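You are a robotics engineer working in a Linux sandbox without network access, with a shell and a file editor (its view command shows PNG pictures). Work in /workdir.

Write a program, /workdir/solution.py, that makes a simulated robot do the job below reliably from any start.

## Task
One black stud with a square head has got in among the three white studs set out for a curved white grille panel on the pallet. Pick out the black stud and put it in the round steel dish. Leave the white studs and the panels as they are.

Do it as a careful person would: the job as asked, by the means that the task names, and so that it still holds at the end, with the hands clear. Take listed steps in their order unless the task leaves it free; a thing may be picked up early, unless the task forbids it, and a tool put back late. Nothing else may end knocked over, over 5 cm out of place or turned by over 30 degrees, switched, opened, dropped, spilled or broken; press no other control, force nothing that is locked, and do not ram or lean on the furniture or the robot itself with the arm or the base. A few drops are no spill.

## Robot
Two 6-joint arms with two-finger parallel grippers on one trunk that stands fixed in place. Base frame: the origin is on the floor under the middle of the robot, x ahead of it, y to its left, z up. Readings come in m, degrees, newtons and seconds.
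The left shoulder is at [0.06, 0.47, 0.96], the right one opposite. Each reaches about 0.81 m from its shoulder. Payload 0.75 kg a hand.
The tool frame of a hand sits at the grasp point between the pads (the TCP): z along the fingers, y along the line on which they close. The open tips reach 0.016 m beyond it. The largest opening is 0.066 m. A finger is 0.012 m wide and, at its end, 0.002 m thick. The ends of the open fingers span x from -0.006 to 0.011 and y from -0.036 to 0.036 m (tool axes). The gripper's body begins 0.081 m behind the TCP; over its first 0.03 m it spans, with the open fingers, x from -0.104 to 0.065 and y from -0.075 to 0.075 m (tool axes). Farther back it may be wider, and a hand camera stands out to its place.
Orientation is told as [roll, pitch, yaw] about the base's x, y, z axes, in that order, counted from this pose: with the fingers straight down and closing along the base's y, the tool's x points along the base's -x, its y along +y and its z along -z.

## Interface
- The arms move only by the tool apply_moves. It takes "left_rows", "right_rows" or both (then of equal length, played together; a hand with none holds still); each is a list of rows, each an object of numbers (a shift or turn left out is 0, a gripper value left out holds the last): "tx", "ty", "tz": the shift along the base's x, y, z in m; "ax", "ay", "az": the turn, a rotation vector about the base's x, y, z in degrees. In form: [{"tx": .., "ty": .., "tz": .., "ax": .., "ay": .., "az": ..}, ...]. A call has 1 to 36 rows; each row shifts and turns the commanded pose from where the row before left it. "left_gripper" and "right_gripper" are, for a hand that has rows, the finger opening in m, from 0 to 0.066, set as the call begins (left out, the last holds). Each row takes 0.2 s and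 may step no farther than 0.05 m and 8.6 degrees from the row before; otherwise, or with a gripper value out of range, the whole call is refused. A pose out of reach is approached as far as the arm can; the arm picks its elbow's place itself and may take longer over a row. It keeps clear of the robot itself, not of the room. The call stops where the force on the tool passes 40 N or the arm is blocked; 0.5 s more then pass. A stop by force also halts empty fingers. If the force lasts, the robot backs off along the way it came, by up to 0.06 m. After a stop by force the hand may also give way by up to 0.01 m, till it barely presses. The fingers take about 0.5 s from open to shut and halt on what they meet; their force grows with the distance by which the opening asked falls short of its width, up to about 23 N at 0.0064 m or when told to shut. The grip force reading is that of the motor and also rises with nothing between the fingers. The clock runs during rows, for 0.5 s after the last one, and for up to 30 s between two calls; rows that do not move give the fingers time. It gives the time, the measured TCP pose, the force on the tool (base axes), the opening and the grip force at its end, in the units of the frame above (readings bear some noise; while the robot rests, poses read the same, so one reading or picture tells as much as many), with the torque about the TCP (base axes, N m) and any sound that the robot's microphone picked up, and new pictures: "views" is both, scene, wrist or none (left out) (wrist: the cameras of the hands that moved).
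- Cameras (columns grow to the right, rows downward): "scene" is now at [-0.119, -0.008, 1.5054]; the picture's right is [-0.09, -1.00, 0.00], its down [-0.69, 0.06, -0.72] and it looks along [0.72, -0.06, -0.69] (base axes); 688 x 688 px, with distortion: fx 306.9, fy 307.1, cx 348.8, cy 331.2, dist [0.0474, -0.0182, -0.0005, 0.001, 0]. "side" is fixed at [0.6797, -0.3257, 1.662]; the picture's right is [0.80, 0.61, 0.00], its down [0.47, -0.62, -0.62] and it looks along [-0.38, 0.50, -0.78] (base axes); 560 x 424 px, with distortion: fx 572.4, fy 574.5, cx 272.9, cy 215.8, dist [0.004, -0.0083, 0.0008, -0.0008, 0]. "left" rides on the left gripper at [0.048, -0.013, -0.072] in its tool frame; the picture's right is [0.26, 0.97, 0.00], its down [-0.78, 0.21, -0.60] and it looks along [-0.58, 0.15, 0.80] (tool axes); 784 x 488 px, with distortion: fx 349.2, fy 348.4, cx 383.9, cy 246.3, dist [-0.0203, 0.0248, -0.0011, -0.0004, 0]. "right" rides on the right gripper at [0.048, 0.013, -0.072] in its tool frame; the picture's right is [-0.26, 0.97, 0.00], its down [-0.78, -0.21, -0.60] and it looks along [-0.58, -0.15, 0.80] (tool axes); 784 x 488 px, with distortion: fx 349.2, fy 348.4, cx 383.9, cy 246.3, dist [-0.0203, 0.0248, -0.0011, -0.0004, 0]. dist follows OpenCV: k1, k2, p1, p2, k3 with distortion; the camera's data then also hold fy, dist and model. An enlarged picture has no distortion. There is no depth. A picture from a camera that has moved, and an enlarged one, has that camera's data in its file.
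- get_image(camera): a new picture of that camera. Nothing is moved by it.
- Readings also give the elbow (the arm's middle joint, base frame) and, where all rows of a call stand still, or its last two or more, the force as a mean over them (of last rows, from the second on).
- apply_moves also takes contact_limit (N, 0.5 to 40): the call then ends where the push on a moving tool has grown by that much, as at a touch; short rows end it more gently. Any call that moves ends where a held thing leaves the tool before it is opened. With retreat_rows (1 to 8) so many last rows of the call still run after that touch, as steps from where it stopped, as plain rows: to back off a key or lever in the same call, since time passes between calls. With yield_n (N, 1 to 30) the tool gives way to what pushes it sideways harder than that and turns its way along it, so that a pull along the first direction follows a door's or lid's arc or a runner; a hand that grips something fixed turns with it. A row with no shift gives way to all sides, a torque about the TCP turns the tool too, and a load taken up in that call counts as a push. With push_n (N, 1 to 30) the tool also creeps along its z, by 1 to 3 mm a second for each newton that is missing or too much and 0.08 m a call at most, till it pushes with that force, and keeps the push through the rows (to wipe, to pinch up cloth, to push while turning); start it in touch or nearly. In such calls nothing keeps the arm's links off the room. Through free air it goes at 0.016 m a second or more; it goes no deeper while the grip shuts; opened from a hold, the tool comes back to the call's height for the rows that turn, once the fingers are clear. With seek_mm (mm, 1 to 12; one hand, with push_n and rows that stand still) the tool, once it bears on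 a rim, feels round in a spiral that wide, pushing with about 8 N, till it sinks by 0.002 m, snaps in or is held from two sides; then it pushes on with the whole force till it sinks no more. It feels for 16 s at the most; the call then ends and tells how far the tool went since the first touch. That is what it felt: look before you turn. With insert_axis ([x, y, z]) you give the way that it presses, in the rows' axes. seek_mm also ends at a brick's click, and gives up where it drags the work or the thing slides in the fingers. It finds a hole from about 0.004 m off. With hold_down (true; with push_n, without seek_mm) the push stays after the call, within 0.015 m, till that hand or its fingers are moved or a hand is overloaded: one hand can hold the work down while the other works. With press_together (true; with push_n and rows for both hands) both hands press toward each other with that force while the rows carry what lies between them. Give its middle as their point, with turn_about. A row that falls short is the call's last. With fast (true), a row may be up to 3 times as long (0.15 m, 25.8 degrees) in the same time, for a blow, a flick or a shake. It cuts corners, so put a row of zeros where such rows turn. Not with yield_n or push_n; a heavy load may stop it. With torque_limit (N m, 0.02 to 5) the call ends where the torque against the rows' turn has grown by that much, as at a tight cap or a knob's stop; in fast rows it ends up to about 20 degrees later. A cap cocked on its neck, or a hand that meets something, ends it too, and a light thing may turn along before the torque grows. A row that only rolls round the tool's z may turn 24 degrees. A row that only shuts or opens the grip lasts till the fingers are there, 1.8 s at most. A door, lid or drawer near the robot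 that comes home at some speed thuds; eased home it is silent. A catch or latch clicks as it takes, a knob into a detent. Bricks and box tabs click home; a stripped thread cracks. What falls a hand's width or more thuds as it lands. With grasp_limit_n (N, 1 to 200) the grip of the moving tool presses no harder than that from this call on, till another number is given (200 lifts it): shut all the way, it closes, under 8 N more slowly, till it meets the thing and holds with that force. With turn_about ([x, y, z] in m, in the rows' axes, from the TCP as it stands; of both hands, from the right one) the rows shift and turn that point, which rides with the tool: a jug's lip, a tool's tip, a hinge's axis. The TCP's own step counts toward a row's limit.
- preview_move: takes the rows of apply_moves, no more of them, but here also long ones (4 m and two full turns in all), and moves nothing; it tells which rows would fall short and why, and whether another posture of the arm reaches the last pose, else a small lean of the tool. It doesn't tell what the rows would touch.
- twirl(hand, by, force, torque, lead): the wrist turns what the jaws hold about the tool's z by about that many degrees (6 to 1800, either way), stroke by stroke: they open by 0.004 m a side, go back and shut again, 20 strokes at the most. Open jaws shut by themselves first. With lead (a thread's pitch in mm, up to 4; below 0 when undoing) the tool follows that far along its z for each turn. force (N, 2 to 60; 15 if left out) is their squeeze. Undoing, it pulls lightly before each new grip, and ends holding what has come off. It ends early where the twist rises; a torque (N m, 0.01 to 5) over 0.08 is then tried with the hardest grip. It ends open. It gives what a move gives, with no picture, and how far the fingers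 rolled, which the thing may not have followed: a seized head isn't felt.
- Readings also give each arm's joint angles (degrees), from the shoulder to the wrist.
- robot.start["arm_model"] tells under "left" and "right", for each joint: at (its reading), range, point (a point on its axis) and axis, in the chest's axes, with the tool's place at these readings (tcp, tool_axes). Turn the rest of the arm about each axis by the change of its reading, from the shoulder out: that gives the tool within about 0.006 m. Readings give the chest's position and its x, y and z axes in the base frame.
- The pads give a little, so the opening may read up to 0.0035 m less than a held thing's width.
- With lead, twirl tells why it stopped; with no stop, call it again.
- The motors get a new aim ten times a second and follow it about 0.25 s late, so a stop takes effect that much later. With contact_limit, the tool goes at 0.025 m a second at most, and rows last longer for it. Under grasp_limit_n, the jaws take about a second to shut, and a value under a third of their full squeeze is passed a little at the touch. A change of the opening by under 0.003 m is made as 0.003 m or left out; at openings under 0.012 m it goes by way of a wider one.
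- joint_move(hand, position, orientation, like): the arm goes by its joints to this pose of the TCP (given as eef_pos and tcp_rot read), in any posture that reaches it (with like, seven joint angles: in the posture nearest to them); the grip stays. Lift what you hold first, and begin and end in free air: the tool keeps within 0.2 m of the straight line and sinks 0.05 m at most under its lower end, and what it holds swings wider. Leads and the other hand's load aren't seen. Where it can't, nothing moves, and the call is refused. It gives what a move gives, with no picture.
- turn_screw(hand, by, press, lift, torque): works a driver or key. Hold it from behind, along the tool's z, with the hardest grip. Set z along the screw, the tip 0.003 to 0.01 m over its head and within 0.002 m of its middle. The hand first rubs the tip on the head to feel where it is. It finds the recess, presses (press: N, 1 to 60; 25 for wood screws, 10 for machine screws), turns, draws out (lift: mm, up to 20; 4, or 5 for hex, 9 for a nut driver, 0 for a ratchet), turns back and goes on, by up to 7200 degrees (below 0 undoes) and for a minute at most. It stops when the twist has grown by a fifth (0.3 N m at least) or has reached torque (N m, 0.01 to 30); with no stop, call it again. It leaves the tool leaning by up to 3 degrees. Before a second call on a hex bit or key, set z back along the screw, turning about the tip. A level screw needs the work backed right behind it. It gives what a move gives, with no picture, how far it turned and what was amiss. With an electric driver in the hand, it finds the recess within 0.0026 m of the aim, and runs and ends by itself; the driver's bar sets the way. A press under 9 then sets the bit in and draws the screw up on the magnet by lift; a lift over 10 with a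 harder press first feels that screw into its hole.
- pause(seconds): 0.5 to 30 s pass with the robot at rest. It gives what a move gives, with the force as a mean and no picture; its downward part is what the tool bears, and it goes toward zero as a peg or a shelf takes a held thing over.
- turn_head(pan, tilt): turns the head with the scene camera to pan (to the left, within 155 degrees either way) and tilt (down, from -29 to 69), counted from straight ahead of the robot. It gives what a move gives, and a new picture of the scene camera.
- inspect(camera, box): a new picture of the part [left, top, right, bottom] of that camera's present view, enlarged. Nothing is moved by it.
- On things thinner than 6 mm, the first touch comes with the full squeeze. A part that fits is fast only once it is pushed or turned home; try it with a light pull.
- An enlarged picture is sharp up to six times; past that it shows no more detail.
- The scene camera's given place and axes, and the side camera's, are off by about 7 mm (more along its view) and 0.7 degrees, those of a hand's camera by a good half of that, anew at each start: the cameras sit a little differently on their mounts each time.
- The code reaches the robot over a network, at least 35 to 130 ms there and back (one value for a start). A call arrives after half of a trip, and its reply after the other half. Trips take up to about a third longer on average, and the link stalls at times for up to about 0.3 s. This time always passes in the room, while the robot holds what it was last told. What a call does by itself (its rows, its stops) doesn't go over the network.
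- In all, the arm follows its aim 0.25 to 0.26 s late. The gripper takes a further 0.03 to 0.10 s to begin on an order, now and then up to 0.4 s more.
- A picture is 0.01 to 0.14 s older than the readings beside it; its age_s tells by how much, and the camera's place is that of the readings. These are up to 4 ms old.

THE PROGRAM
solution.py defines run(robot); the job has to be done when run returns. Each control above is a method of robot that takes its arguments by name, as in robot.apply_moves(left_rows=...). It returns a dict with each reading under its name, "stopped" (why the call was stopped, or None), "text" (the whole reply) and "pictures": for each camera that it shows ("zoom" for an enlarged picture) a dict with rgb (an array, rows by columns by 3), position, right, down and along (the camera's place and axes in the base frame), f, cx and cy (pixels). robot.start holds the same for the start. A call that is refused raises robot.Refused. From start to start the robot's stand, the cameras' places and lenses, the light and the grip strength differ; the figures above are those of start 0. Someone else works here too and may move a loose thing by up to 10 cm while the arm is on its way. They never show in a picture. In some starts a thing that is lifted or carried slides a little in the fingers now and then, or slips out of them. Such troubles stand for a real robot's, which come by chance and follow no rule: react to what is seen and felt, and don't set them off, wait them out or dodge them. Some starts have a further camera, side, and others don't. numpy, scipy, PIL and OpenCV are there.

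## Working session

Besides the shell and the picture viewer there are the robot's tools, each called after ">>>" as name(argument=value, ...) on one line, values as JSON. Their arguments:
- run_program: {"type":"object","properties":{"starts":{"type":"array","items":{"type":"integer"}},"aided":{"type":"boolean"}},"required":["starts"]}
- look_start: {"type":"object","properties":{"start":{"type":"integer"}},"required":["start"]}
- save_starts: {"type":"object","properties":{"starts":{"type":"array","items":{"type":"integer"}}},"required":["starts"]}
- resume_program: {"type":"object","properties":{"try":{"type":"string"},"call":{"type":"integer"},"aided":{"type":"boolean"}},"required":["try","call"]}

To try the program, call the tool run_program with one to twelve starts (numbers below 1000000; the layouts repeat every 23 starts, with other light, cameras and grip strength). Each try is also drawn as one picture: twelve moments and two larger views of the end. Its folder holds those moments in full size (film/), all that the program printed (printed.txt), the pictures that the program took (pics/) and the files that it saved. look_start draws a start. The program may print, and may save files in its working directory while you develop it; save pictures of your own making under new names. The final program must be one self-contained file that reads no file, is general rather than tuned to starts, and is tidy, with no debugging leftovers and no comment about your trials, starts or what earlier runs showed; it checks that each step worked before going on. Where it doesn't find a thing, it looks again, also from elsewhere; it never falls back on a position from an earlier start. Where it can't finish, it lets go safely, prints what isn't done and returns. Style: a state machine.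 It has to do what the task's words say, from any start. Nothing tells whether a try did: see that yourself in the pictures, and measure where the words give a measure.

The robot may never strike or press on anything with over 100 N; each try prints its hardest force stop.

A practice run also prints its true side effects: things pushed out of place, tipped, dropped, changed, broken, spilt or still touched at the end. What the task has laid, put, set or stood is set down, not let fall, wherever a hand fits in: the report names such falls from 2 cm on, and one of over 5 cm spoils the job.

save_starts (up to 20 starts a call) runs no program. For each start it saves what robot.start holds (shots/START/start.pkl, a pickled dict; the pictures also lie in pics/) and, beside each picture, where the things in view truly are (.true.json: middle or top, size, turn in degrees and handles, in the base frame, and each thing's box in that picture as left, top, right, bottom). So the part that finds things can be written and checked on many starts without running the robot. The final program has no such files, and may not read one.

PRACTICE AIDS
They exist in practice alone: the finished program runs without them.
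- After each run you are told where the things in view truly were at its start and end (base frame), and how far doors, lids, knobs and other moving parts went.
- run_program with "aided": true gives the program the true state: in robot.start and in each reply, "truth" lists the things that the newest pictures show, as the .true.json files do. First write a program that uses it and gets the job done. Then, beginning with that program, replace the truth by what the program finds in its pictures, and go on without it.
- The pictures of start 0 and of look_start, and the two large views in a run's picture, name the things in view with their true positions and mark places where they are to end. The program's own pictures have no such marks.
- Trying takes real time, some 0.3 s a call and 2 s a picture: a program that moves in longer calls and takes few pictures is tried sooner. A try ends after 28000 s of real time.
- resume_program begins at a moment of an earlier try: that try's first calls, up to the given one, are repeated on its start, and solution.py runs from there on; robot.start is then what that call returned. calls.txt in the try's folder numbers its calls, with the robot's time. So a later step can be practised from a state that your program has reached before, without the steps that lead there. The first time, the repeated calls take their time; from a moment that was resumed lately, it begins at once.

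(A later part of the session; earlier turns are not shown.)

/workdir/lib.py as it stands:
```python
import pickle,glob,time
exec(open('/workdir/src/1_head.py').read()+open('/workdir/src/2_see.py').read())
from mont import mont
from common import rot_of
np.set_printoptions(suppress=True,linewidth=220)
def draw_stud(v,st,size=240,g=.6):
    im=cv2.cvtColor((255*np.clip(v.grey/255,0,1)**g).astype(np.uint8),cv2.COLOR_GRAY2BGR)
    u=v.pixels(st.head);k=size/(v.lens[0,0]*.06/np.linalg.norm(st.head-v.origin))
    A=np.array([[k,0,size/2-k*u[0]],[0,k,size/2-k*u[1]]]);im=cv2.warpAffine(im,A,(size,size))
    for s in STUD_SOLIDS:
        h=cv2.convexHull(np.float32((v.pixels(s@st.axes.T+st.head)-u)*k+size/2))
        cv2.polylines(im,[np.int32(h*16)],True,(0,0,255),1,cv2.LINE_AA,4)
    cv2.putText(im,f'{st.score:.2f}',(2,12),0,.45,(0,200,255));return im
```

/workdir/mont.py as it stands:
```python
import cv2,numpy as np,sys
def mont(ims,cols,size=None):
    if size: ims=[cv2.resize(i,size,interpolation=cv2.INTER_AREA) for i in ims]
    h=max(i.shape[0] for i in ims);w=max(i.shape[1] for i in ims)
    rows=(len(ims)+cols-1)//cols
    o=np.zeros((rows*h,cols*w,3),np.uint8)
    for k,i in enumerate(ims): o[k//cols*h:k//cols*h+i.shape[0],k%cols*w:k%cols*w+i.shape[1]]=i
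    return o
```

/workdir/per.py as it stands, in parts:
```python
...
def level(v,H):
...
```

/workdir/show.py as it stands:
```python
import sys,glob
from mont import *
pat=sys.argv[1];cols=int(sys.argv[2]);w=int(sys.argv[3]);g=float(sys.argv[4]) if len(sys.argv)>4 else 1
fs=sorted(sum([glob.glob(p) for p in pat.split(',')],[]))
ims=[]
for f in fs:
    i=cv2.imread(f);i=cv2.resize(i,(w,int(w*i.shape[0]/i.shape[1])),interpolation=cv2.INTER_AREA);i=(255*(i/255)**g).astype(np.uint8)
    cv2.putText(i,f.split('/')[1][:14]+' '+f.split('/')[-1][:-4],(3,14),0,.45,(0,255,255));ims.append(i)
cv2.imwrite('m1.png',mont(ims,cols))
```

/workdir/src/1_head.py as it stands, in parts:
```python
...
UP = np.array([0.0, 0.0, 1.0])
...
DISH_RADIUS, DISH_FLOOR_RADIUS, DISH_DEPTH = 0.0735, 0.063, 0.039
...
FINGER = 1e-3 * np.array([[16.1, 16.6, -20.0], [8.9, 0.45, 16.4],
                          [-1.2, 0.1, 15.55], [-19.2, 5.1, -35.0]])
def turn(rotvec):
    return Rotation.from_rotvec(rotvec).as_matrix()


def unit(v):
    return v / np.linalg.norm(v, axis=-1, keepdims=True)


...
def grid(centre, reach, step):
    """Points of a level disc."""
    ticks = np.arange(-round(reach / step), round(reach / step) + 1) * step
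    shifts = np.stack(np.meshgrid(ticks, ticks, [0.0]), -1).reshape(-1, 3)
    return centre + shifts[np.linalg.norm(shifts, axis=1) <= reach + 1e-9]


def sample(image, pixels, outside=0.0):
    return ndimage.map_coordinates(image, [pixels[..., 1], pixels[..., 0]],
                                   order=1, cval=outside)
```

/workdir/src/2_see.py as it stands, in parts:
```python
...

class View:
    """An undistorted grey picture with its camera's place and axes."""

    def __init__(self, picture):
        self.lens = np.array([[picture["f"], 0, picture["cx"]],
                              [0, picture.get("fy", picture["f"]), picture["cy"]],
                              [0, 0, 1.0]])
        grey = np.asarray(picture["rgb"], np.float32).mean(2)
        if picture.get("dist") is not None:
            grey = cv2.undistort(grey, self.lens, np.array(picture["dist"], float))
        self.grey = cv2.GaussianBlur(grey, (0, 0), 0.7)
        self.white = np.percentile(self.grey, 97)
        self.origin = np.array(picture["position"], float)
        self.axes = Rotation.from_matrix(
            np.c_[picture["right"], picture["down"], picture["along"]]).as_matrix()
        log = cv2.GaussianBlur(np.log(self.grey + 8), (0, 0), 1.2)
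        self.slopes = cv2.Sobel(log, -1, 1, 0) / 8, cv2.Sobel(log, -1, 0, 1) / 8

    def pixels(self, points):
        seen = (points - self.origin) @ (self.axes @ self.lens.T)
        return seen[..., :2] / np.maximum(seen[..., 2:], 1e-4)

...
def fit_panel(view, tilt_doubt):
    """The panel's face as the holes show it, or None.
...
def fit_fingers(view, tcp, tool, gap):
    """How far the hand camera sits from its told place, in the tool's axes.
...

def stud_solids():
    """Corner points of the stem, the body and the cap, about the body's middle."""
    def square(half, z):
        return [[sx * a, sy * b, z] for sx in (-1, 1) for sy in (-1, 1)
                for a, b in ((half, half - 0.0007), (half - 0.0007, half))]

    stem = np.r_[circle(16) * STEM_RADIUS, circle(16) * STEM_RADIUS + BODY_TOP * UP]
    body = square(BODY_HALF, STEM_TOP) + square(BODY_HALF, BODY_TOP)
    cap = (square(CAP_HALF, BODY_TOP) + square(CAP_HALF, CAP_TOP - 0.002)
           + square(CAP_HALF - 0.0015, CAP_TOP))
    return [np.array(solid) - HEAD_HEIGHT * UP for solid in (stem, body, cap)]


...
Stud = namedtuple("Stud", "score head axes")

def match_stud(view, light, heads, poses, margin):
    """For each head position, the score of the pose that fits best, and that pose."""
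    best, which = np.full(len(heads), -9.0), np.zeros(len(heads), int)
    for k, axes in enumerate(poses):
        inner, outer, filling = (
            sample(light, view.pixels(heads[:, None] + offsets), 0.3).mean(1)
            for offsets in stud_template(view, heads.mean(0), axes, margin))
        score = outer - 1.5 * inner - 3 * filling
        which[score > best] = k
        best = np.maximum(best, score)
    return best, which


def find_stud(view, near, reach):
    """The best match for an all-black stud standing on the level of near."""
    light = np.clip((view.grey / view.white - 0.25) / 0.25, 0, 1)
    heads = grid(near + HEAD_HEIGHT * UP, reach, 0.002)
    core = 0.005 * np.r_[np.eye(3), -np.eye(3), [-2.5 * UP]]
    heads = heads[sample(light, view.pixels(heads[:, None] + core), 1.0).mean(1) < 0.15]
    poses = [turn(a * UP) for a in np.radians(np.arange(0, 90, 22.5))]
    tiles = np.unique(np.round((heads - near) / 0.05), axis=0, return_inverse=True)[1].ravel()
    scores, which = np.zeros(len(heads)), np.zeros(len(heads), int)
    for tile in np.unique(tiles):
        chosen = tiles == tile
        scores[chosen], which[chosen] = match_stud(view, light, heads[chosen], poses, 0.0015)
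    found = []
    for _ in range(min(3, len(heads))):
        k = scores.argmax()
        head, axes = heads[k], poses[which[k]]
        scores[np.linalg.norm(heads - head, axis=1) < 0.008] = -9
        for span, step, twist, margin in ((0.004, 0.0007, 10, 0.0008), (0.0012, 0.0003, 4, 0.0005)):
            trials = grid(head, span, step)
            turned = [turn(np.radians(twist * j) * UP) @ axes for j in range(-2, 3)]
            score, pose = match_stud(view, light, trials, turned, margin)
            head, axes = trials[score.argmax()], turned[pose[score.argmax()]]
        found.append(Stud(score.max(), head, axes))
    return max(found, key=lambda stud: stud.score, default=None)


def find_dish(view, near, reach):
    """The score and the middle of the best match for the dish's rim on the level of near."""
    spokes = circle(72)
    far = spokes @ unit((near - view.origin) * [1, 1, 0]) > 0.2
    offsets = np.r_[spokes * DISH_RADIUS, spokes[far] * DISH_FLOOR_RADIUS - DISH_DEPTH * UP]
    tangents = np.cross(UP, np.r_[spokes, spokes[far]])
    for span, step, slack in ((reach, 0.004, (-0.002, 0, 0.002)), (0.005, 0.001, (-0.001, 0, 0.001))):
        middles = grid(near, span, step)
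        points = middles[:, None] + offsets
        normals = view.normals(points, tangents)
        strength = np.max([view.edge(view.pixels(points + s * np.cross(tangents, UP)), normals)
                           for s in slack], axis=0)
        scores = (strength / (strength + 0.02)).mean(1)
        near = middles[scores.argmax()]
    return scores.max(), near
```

View /workdir/m1.png

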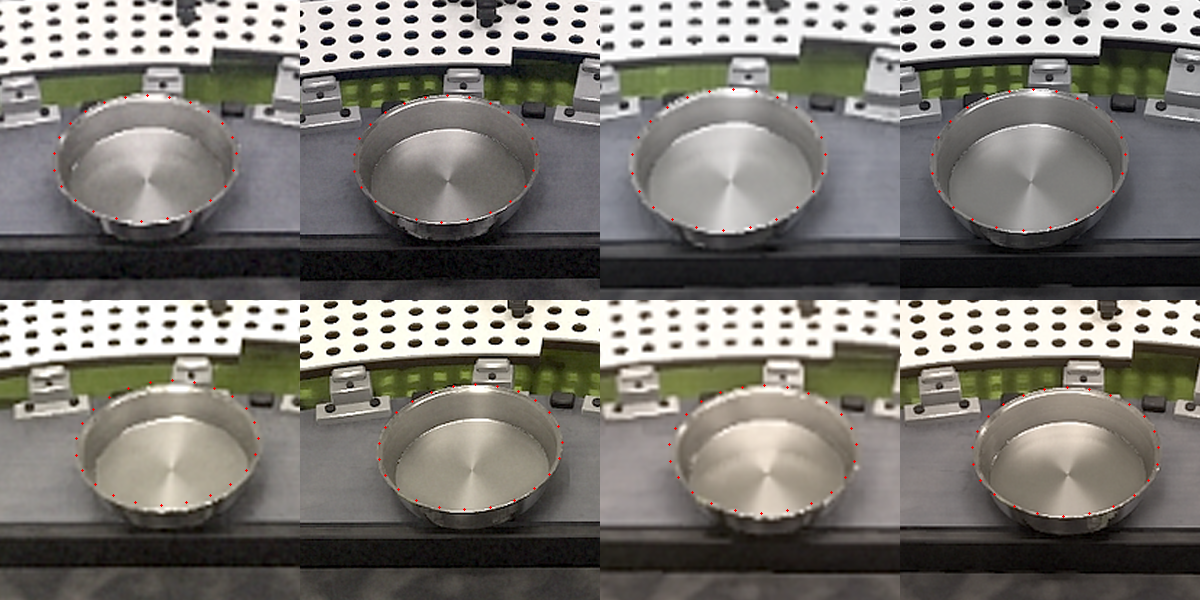

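```bash
cd /workdir && cat > src/3_arm.py <<'E'


# ---------------------------------------------------------------- moving

WAIST, SHOULDER, ELBOW, ROLL, PITCH, TWIST = range(6)
REAL_JOINTS = [0, 1, 3, 4, 5, 6]
TOOL_DOWN = np.diag([-1.0, 1.0, -1.0])
PARKED = np.radians([10, -10, 60, 0, 100, 0])
STRETCHED_ELBOW = np.radians(27.0)
STEEPEST = np.radians(85)


class Stopped(Exception):
    """A move ended before its last row."""


class Arm:
    """One arm, moved by its joints so that their slack can be allowed for."""

    def __init__(self, robot, hand):
        self.robot, self.hand = robot, hand
        model, chest = robot.start["arm_model"][hand], np.array(robot.start["chest position"])
        self.zero = np.radians(model["at"])[REAL_JOINTS]
        self.limits = np.radians(model["range"])[REAL_JOINTS]
        self.pivots = np.array(model["point"])[REAL_JOINTS] + chest
        self.hinges = unit(np.array(model["axis"])[REAL_JOINTS])
        self.home = (model["tcp"] + chest,
                     Rotation.from_matrix(np.transpose(model["tool_axes"])).as_matrix())
        # Command less reading, for a joint that has last turned up (+1) or down (-1) its scale.
        self.lag = {1: np.radians([0.2, -0.6, 0.4, 0.5, 0.5, 0.5]),
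                    -1: np.radians([-0.2, -3.6, -0.6, -0.5, -0.5, -0.5])}
        self.read(robot.start)
        self.command = self.angles

    def pose(self, angles):
        tcp, tool = self.home
        turns = turn(self.hinges * (angles - self.zero)[:, None])
        for rotation, pivot in zip(turns[::-1], self.pivots[::-1]):
            tcp, tool = pivot + rotation @ (tcp - pivot), rotation @ tool
        return tcp, tool

    def read(self, reply):
        """Take in the readings; the angles come from the pose, which is told more finely."""
        self.tcp = np.array(reply[self.hand + "_eef_pos"])
        self.tool = Rotation.from_euler(
            "xyz", reply[self.hand + "_tcp_rot"], degrees=True).as_matrix() @ TOOL_DOWN
        self.gap = reply[self.hand + "_finger_gap"]
        told = np.radians(reply[self.hand + "_joint angles"])[REAL_JOINTS]

        def errors(angles):
            tcp, tool = self.pose(angles)
            return np.r_[(tcp - self.tcp) / 0.2, (tool - self.tool).ravel(), (angles - told) / 30]

        self.angles = least_squares(errors, told, method="lm").x

    def angles_for(self, point, offset, elbow=None):
        """Angles that put a place of the tool at a point, as steeply as the reach allows.

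        Without an elbow angle to aim for, the elbow turns a little with the shoulder.
        """
        free = [WAIST, SHOULDER, ELBOW, PITCH]
        angles = np.zeros(6)

        def errors(x):
            angles[free] = x
            tcp, tool = self.pose(angles)
            wish = elbow or self.angles[ELBOW] + 0.1 * (angles - self.angles)[SHOULDER]
            return np.r_[(tcp + tool @ offset - point) * 1000, angles[ELBOW] - wish,
                         30 * max(steepness(angles) - STEEPEST, 0)]

        fit = least_squares(errors, np.radians([40, 45, 35, 70]), bounds=self.limits[free].T)
        return angles if np.linalg.norm(errors(fit.x)[:3]) < 1 else None

    def park(self):
        """Go to the side, out of the head camera's way."""
        tcp, tool = self.pose(PARKED)
        reply = self.robot.joint_move(
            hand=self.hand, position=tcp.tolist(), like=np.insert(np.degrees(PARKED), 2, 0).tolist(),
            orientation=Rotation.from_matrix(tool @ TOOL_DOWN).as_euler("xyz", degrees=True).tolist())
        self.command = PARKED
        self.finish(reply)

    def move(self, goal, opening=None):
        """Go to these angles.

        Near full stretch, the friction of a shoulder and an elbow that turn against
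        each other reads as a large force. So they take turns, the raising one first.
        """
        step = (goal - self.angles)[[SHOULDER, ELBOW]]
        if step.min() < -0.02 and step.max() > 0.02:
            via = self.angles.copy()
            via[[SHOULDER, ELBOW]] += np.minimum(step, 0)
            self.sweep(via, opening, learn=False)
        return self.sweep(goal, opening)

    def sweep(self, goal, opening, learn=True):
        """Take up each joint's slack, then turn all joints together."""
        start = self.angles
        step = goal - start
        senses = np.where(np.abs(step) > 0.001, np.sign(step), 0)
        senses[[SHOULDER, ELBOW]] = max(step[SHOULDER], step[ELBOW] / 2, key=abs) > 0 or -1
        lag = np.select([senses > 0, senses < 0], [self.lag[1], self.lag[-1]], self.command - start)
        reply = self.play([start + lag, goal + lag], opening)
        for joint in np.flatnonzero(learn & ((self.angles - start) * senses > 0.004)):
            self.lag[senses[joint]][joint] = (self.command - self.angles)[joint]
        return reply

    def play(self, commands, opening):
        path = [self.command]
        for command in commands:
            count = int(np.abs(command - path[-1]).max() / np.radians(2.5)) + 1
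            while self.longest_step(np.linspace(path[-1], command, count + 1)) > 0.045:
                count += 1
            path += list(np.linspace(path[-1], command, count + 1)[1:])
        poses = [self.pose(angles) for angles in path + path[-1:]]
        rows = [dict(zip(("tx", "ty", "tz", "ax", "ay", "az"), np.r_[
            q - p, np.degrees(Rotation.from_matrix(b @ a.T).as_rotvec())].tolist()))
            for (p, a), (q, b) in zip(poses, poses[1:])]
        self.command = path[-1]
        for first in range(0, len(rows), 36):
            reply = self.send(rows[first:first + 36], opening)
        return reply

    def longest_step(self, path):
        return np.linalg.norm(np.diff([self.pose(angles)[0] for angles in path], axis=0), axis=1).max()

    def set_fingers(self, opening):
        return self.send([{"tz": 0.0}] * 4, opening)

    def send(self, rows, opening):
        order = {self.hand + "_rows": rows}
        if opening is not None:
            order[self.hand + "_gripper"] = opening
        return self.finish(self.robot.apply_moves(**order))

    def finish(self, reply):
        self.read(reply)
        if reply["stopped"]:
            self.command = self.angles + self.lag[1] * (np.arange(6) == SHOULDER)
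            raise Stopped(reply["stopped"])
        return reply


def steepness(angles):
    """How far the fingers point below the level."""
    return angles[SHOULDER] + angles[ELBOW] + angles[PITCH] - np.pi / 2
E
cat > src/4_job.py <<'E'


# ---------------------------------------------------------------- the job

GRIP_PLACE = np.array([0.003, 0.0, 0.006])
WIDE_OPEN, OPEN = 0.066, 0.039
STAND_OFFS = (0.095, 0.055, 0.028)


class Job:
    """The state machine. Each state is a method that returns the next state."""

    def __init__(self, robot):
        self.robot = robot
        self.arms = [Arm(robot, hand) for hand in ("left", "right")]
        self.arm = None
        self.shifts = []
        self.tilt = np.eye(3)

    def run(self):
        state = self.clear_view
        while state:
            print("STATE", state.__name__)
            state = state()

    def zoom(self, camera, view, pixel, half):
        size = np.array(view.grey.shape[::-1])
        middle = np.clip(pixel, half, size - half)
        box = np.r_[middle - half, middle + half].astype(int).tolist()
        return View(self.robot.inspect(camera=camera, box=box)["pictures"]["zoom"])

    def clear_view(self):
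        for arm in self.arms:
            arm.park()
        return self.survey

    def survey(self):
        wide = View(self.robot.turn_head(pan=0, tilt=37)["pictures"]["scene"])
        centre = np.array(wide.grey.shape[::-1]) / 2
        view = self.zoom("scene", wide, centre, 57)
        panel = fit_panel(view, 0.003)
        view.axes = panel.tilt @ view.axes
        self.level = view.origin[2] - panel.drop
        near = view.origin + np.median(panel.holes, axis=0)
        self.stud = find_stud(view, near, 0.3)
        view = self.zoom("scene", wide, centre + [0, 40], 150)
        view.axes = panel.tilt @ view.axes
        score, self.dish = find_dish(view, np.r_[self.stud.head[:2], self.level], 0.35)
        print("survey", self.level, self.stud.score, self.stud.head, score, self.dish)
        self.dish_from_stud = self.dish - self.stud.head
        return self.reach

    def stand_off(self, distance):
        back = unit((self.arm.pivots[SHOULDER] - self.stud.head) * [1, 1, 0])
        return self.stud.head + distance * (0.65 * back + 0.76 * UP)

    def reach(self):
        options = [(arm, arm.angles_for(self.stud.head, GRIP_PLACE, STRETCHED_ELBOW)) for arm in self.arms]
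        options = [(steepness(angles), arm) for arm, angles in options if angles is not None]
        self.arm = max(options, key=lambda option: option[0])[1]
        self.arm.move(self.arm.angles_for(self.stand_off(STAND_OFFS[0]), GRIP_PLACE, STRETCHED_ELBOW), OPEN)
        return self.approach

    def hand_view(self, point, with_panel=True):
        arm = self.arm
        whole = View(self.robot.get_image(camera=arm.hand)["pictures"][arm.hand])
        share, shift = fit_fingers(whole, arm.tcp, arm.tool, arm.gap)
        if share > 0.5:
            self.shifts.append(shift)
        view = self.zoom(arm.hand, whole, whole.pixels(point), 170)
        panel = fit_panel(view, 0.1) if with_panel else None
        if panel:
            self.tilt = panel.tilt
        shift = np.median(self.shifts, axis=0) if self.shifts else np.zeros(3)
        view.axes = self.tilt @ view.axes
        view.origin = arm.tcp + self.tilt @ (view.origin + arm.tool @ shift - arm.tcp)
        if panel:
            self.level = view.origin[2] - panel.drop
        print("  look", round(share, 2), shift * 1e3, panel and len(panel.holes),
              np.degrees(Rotation.from_matrix(self.tilt).as_rotvec()), self.level)
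        hide_fingers(view, arm.tcp, self.tilt @ arm.tool, arm.gap)
        return view

    def grip_error(self):
        return (self.stud.head - self.arm.tcp) @ self.tilt @ self.arm.tool - GRIP_PLACE

    def go_to(self, point, opening=None):
        tool = self.arm.tool
        self.arm.move(self.arm.angles_for(point, tool.T @ self.tilt @ tool @ GRIP_PLACE), opening)

    def approach(self):
        for distance in STAND_OFFS[1:] + (0.0,):
            view = self.hand_view(self.stud.head)
            self.stud = find_stud(view, np.r_[self.stud.head[:2], self.level], 0.05)
            print("  stud", self.stud.score, self.stud.head, self.grip_error() * 1e3)
            if self.stud.score < 0.1:
                return None
            self.go_to(self.stand_off(distance))
        for _ in range(3):
            view = self.hand_view(self.stud.head, False)
            self.stud = track_stud(view, self.stud)
            error = self.grip_error()
            print("  final", self.stud.score, self.stud.head, error * 1e3)
            if np.all(np.abs(error) < [0.004, 0.003, 0.004]):
                return self.grip
            self.go_to(self.stud.head)
        return None

    def grip(self):
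        self.arm.set_fingers(0.0)
        self.robot.get_image(camera=self.arm.hand)
        return self.lift

    def raise_hand(self, height):
        self.arm.move(self.arm.angles - height / 0.7 * np.array([0, 1, 0.1, 0, 0, 0]))

    def lift(self):
        self.raise_hand(0.04)
        self.robot.get_image(camera=self.arm.hand)
        return self.carry

    def carry(self):
        self.dish = self.stud.head + self.dish_from_stud
        self.go_to(self.dish + 0.06 * UP)
        view = self.hand_view(self.dish + [0.06, 0, 0])
        return self.lower

    def lower(self):
        floor = self.level - DISH_DEPTH
        point = np.r_[self.dish[:2], floor + 0.03]
        self.go_to(point)
        for _ in range(8):
            before = self.arm.tcp[2]
            self.arm.play([self.arm.command + 0.007 * np.array([0, 1, 0.1, 0, 0, 0])], None)
            if before - self.arm.tcp[2] < 0.0015:
                break
        return self.release

    def release(self):
        self.robot.get_image(camera=self.arm.hand)
        self.arm.set_fingers(OPEN)
        self.raise_hand(0.09)
        self.robot.get_image(camera=self.arm.hand)
        self.arm.park()
        wide = View(self.robot.get_image(camera="scene")["pictures"]["scene"])
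        self.zoom("scene", wide, wide.pixels(self.dish), 57)
        return None


def run(robot):
    Job(robot).run()
E
python3 - <<'E'
s=open('/workdir/src/2_see.py').read()
s=s.replace('''        self.origin = np.array(picture["position"], float)''','''        self.light = np.clip((self.grey / self.white - 0.25) / 0.25, 0, 1)
        self.origin = np.array(picture["position"], float)''')
s=s.replace('''def stud_solids():''','''def hide_fingers(view, tcp, tool, gap):
    """Keep the black fingers from passing for a stud."""
    for side in (-1, 1):
        corners = view.pixels(tcp + (FINGER + [0, gap / 2, 0]) * [1, side, 1] @ tool.T)
        cv2.fillConvexPoly(view.light, np.int32(corners), UNSEEN)


def stud_solids():''')
s=s.replace('''class View:''','''UNSEEN = 0.3  # the lightness of what a picture doesn't show, from 0 (black) to 1 (white)


class View:''')
s=s.replace("def match_stud(view, light, heads","def match_stud(view, heads").replace("sample(light, view.pixels(heads[:, None] + offsets), 0.3)","sample(view.light, view.pixels(heads[:, None] + offsets), UNSEEN)")
s=s.replace("    light = np.clip((view.grey / view.white - 0.25) / 0.25, 0, 1)\n    heads","    heads").replace("sample(light, view","sample(view.light, view").replace("match_stud(view, light, ","match_stud(view, ")
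s=s.replace('''def find_dish(''','''def track_stud(view, stud):
    """The stud's place, corrected across the line of sight."""
    head, axes = stud.head, stud.axes
    sight = unit(head - view.origin)
    across = unit(np.cross(sight, UP))
    plane = np.array([across, np.cross(sight, across), sight])
    for span, step, twist, margin in ((0.012, 0.001, 10, 0.001), (0.0012, 0.0003, 4, 0.0005)):
        trials = head + grid(np.zeros(3), span, step) @ plane
        turned = [turn(np.radians(twist * j) * UP) @ axes for j in range(-2, 3)]
        score, pose = match_stud(view, trials, turned, margin)
        head, axes = trials[score.argmax()], turned[pose[score.argmax()]]
    return Stud(score.max(), head, axes)


def find_dish(''')
open('/workdir/src/2_see.py','w').write(s)
E
cat > src/9_dev.py <<'E'


# ---- dev logging
import pickle as _pk, traceback as _tb
np.set_printoptions(precision=4, suppress=True, linewidth=200)
class _Log:
    def __init__(s, r):
        s._r = r; s.start = r.start; s.Refused = r.Refused; s.log = []
    def __getattr__(s, n):
        f = getattr(s._r, n)
        def g(**k):
            r = f(**k)
            rec = dict(r); rec['pictures'] = {c: {a: (cv2.imencode('.png', np.asarray(b))[1] if a == 'rgb' else b) for a, b in p.items()} for c, p in r.get('pictures', {}).items()}
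            s.log.append((n, k, rec))
            h = k.get('hand') or next((h for h in ('left', 'right') if h + '_rows' in k), None)
            if h:
                print('   ', len(s.log), n[:5], h[0], 't', r['t'], r[h + '_eef_pos'], r[h + '_joint angles'], 'F', round(float(np.linalg.norm(r[h + '_contact_force']))), 'gap', r[h + '_finger_gap'], r['stopped'] or '')
            if r.get('truth'):
                print('      truth', [(t['name'][:6], t['centre'], t.get('tilt')) for t in r['truth'][:2]])
            return r
        return g
_run = run
def run(robot):
    r = _Log(robot)
    try:
        _run(r)
    except Exception:
        print(_tb.format_exc())
    _pk.dump(r.log, open('log.pkl', 'wb'))
E
cat > mk.sh <<'E'
cd /workdir; cat src/1_head.py src/2_see.py src/3_arm.py src/4_job.py > solution.py; [ "$1" = final ] || cat src/9_dev.py >> solution.py
E
sh mk.sh; cat > b4.py <<'E'
from lib import *
exec(open('src/3_arm.py').read())
class R: start=pickle.load(open('shots/2/start.pkl','rb'))
for h in('left','right'):
    t=time.time();a=Arm(R,h);print(np.degrees(a.angles).round(2),R.start[h+'_joint angles'],a.pose(PARKED)[0])
    for p in ([.663,-.003,.979],[.613,-.003,.979],[.663,.047,.979],[.43,.03,.95],[.35,.1,.95],[.7,0,.98]):
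        q=a.angles_for(np.array(p),np.array([.003,0,.006]),STRETCHED_ELBOW);print(p,None if q is None else (np.degrees(q).round(1),np.degrees(steepness(q)).round(1)))
    print(time.time()-t)
E
python3 b4.py
```

```text
[ 60.28  22.07  41.87  -0.05 116.85  60.21] [60.3, 22.1, 0.0, 41.8, 0.0, 116.9, 60.2] [0.39130889 0.4115087  1.2856802 ]
[0.663, -0.003, 0.979] (array([38.1, 59.3, 27. ,  0. , 32.7,  0. ]), np.float64(29.0))
[0.613, -0.003, 0.979] (array([40.5, 55.4, 27. ,  0. , 50.2,  0. ]), np.float64(42.7))
[0.663, 0.047, 0.979] (array([35.1, 56.2, 27. ,  0. , 46.6,  0. ]), np.float64(39.8))
[0.43, 0.03, 0.95] (array([49.9, 47.8, 35. ,  0. , 92.3,  0. ]), np.float64(85.0))
[0.35, 0.1, 0.95] (array([51.9, 20.8, 81.6,  0. , 72.7,  0. ]), np.float64(85.1))
[0.7, 0, 0.98] (array([36.3, 63.8, 27. ,  0. , 13.8,  0. ]), np.float64(14.6))
0.11055517196655273
[ 59.72  10.92  58.61  -0.05 111.03  59.66] [59.7, 10.9, 0.0, 58.6, 0.0, 111.0, 59.6] [ 0.39131113 -0.4116688   1.28567612]
[0.663, -0.003, 0.979] (array([37.8, 58.9, 27. ,  0. , 34.6,  0. ]), np.float64(30.5))
[0.613, -0.003, 0.979] (array([40.2, 55.1, 27. ,  0. , 51.7,  0. ]), np.float64(43.8))
[0.663, 0.047, 0.979] (array([40.6, 64. , 27. ,  0. , 13.4,  0. ]), np.float64(14.4))
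[0.43, 0.03, 0.95] (array([53.5, 52.6, 27. ,  0. , 84.8,  0. ]), np.float64(74.4))
[0.35, 0.1, 0.95] (array([63. , 53.1, 27. ,  0. , 79.7,  0. ]), np.float64(69.8))
[0.7, 0, 0.98] (array([36.3, 63.9, 27. ,  0. , 13.6,  0. ]), np.float64(14.5))
0.1061699390411377
```

>>> run_program(starts=[3], aided=true)

```text
start 3: the program ran to its end; ended at 23 s after 12 calls; force stops 0; side effects: none; picture: runs/009_start3/film.png
truly, at the start (base frame, m): grille stud middle [0.613, -0.003, 0.974], turned -90.0 degrees; steel parts dish middle [0.43, 0.03, 0.941], turned -90.0 degrees; left-hand grille panel middle [0.558, 0.029, 0.953], turned -90.0 degrees; grille stud middle [0.651, -0.027, 0.974], turned -90.0 degrees; grille stud middle [0.653, 0.001, 0.974], turned -90.0 degrees; grille stud middle [0.654, 0.029, 0.974], turned -90.0 degrees
truly, at the end (base frame, m): grille stud middle [0.605, -0.076, 0.969], turned -173.0 degrees; steel parts dish middle [0.43, 0.03, 0.941], turned -90.0 degrees; left-hand grille panel middle [0.558, 0.029, 0.953], turned -90.0 degrees; grille stud middle [0.654, 0.029, 0.974], turned -90.0 degrees; grille stud middle [0.653, 0.001, 0.974], turned -90.0 degrees; grille stud middle [0.651, -0.027, 0.974], turned -90.0 degrees; right-hand grille panel middle [0.834, -0.005, 0.953], turned -90.0 degrees
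STATE clear_view
    1 joint l t 1.8 [0.3992, 0.409, 1.2756] [10.1, -8.3, 0.0, 59.9, 0.1, 100.4, 0.1] F 19 gap 0.0659 
      truth [('grille', [0.613, -0.003, 0.974], 0), ('steel ', [0.43, 0.03, 0.941], 0)]
    2 joint r t 3.6 [0.3983, -0.4089, 1.277] [10.2, -8.6, 0.0, 60.0, 0.0, 100.2, 0.4] F 22 gap 0.0659 
      truth [('grille', [0.613, -0.003, 0.974], 0), ('steel ', [0.43, 0.03, 0.941], 0)]
STATE survey
      truth [('grille', [0.613, -0.003, 0.974], 0), ('steel ', [0.43, 0.03, 0.941], 0)]
      truth [('grille', [0.613, -0.003, 0.974], 0), ('steel ', [0.43, 0.03, 0.941], 0)]
      truth [('grille', [0.613, -0.003, 0.974], 0), ('steel ', [0.43, 0.03, 0.941], 0)]
survey 0.963757261550763 0.411947101354599 [0.6039 0.0129 0.9828] 0.5919553052005729 [0.4239 0.0459 0.9638]
STATE reach
    6 apply l t 13.2 [0.3186, 0.4241, 1.4667] [10.5, -11.2, 0.0, 27.2, -0.6, 100.0, 0.0] F 4 gap 0.0391 
      truth [('grille', [0.613, -0.003, 0.974], 0), ('steel ', [0.43, 0.03, 0.941], 0)]
    7 apply l t 18.8 [0.5532, 0.0519, 1.0635] [40.2, 43.5, 0.0, 28.5, 0.4, 74.1, 0.1] F 11 gap 0.0391 
      truth [('grille', [0.613, -0.003, 0.974], 0), ('steel ', [0.43, 0.03, 0.941], 0)]
STATE approach
      truth [('grille', [0.613, -0.003, 0.974], 0), ('steel ', [0.43, 0.03, 0.941], 0)]
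      truth [('grille', [0.613, -0.003, 0.974], 0), ('steel ', [0.43, 0.03, 0.941], 0)]
  look 0.69 [-4.3279 -1.5776  0.2332] 29 [-1.9333 -0.7756  0.    ] 0.9584051426109383
  stud 0.35979923605918884 [ 0.6142 -0.0018  0.9774] [-18.6326   0.5218 111.3408]
    10 apply l t 22.0 [0.5867, 0.0255, 1.0169] [40.3, 49.8, 0.0, 28.3, -0.4, 62.1, -0.4] F 31 gap 0.0391 
      truth [('grille', [0.605, -0.076, 0.969], 90), ('steel ', [0.43, 0.03, 0.941], 0)]
      truth [('grille', [0.605, -0.076, 0.969], 90), ('steel ', [0.43, 0.03, 0.941], 0)]
      truth [('grille', [0.605, -0.076, 0.969], 90), ('steel ', [0.43, 0.03, 0.941], 0)]
  look 0.79 [-4.3427 -1.6287  0.1993] 14 [-1.7629 -0.8382  0.    ] 0.9573535145780809
  stud -0.7237653732299805 [ 0.6412 -0.0153  0.9764] [-26.7678   4.3391  69.4465]
```

```bash
cd /workdir && ls runs/009_start3/pics runs/009_start3/film; cat runs/009_start3/calls.txt | cut -c1-150; python3 show.py 'runs/009_start3/pics/*left.png,runs/009_start3/pics/*zoom*.png' 3 460 .7
```

```text
runs/009_start3/film:
00_0s.png
01_0s.png
02_5s.png
03_5s.png
04_5s.png
05_13s.png
06_13s.png
07_19s.png
08_19s.png
09_19s.png
10_23s.png
11_23s.png

runs/009_start3/pics:
000_left.json
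000_left.png
000_right.json
000_right.png
000_scene.json
000_scene.png
000_side.json
000_side.png
003_scene.json
003_scene.png
004_zoom.json
004_zoom.png
005_zoom.json
005_zoom.png
010_left.json
010_left.png
011_zoom.json
011_zoom.png
013_left.json
013_left.png
014_zoom.json
014_zoom.png
1 1.8 s joint_move
2 3.6 s joint_move
3 4.7 s turn_head
4 4.9 s inspect
5 6.3 s inspect
6 13.2 s apply_moves
7 18.8 s apply_moves
8 18.9 s get_image
9 19.6 s inspect
10 22.0 s apply_moves
11 22.1 s get_image
12 22.6 s inspect
```

View /workdir/runs/009_start3/film.png

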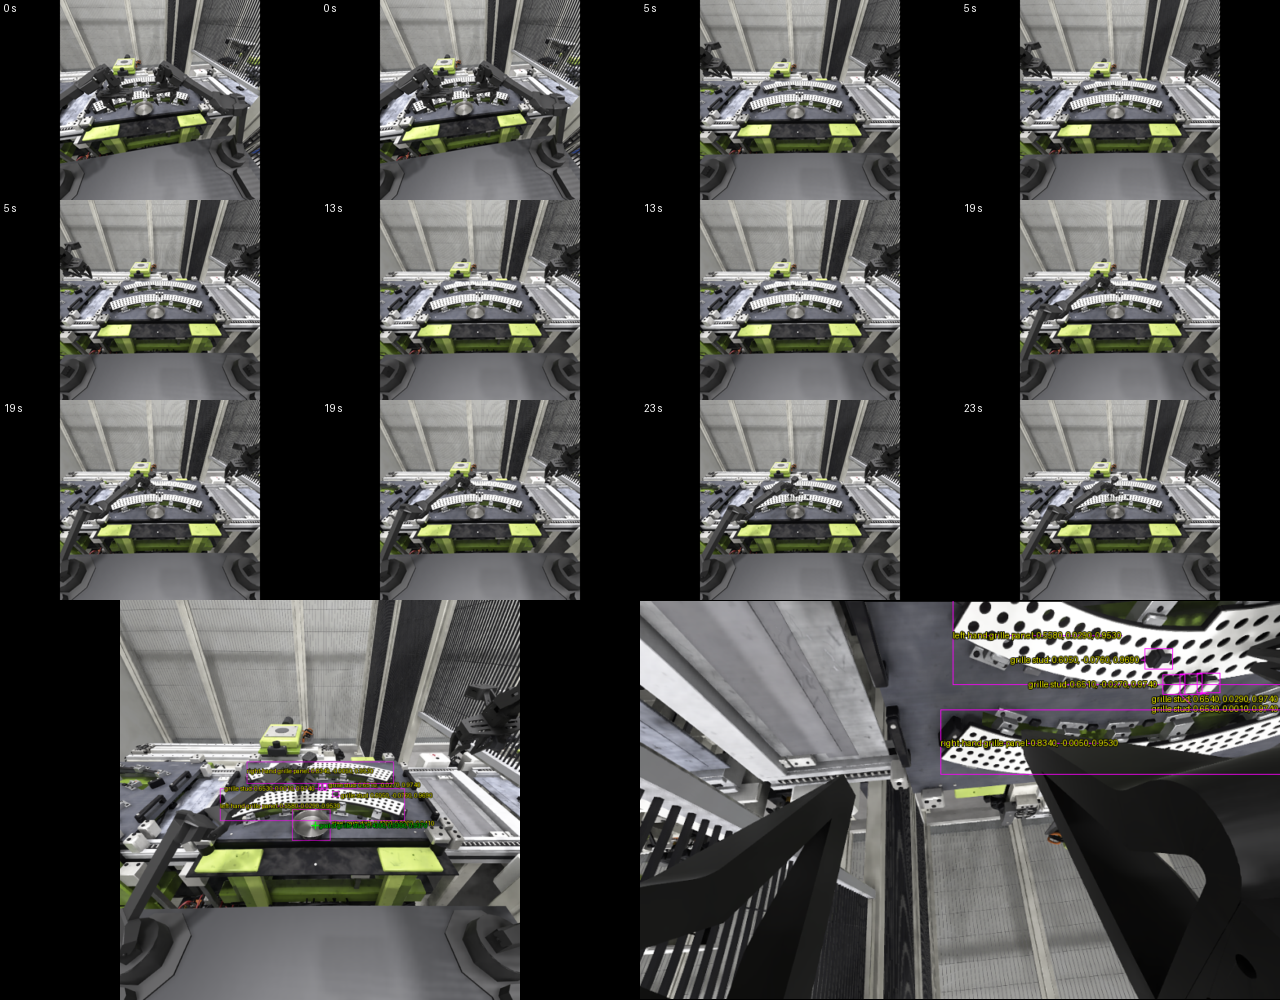

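```bash
cd /workdir && python3 show.py 'runs/009_start3/pics/01*.png' 2 600 .7
```

```text
(no output)
```

View /workdir/m1.png

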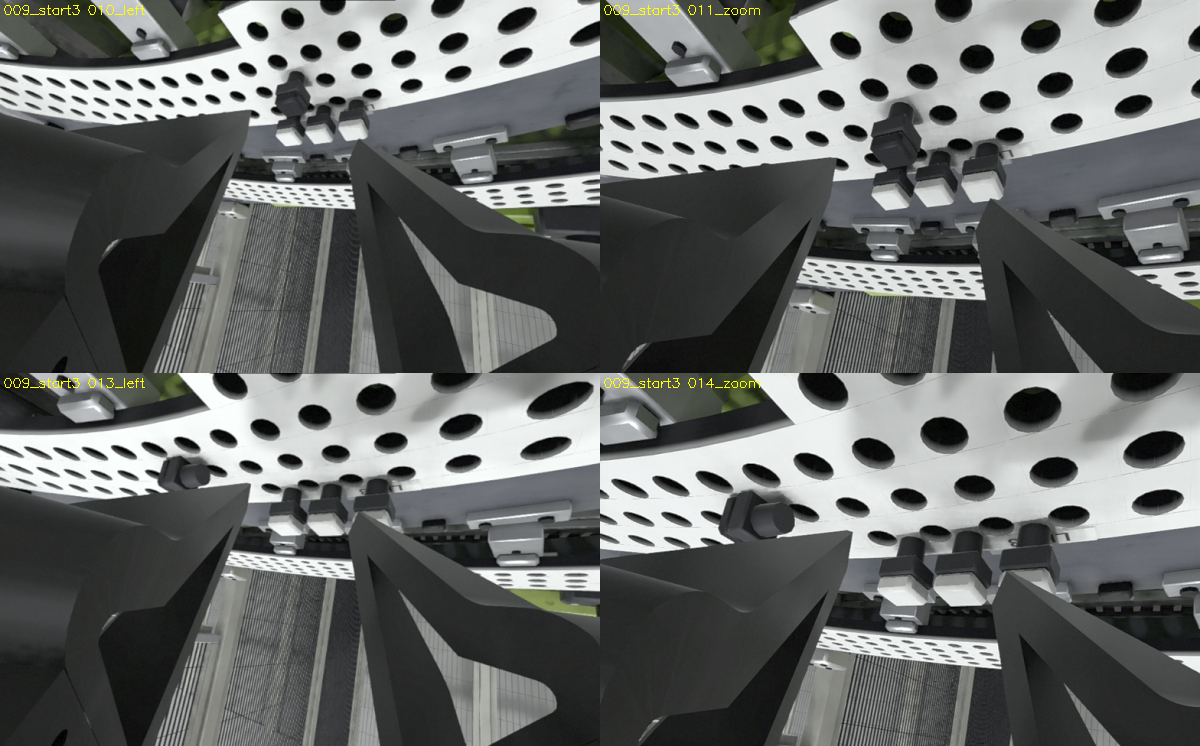

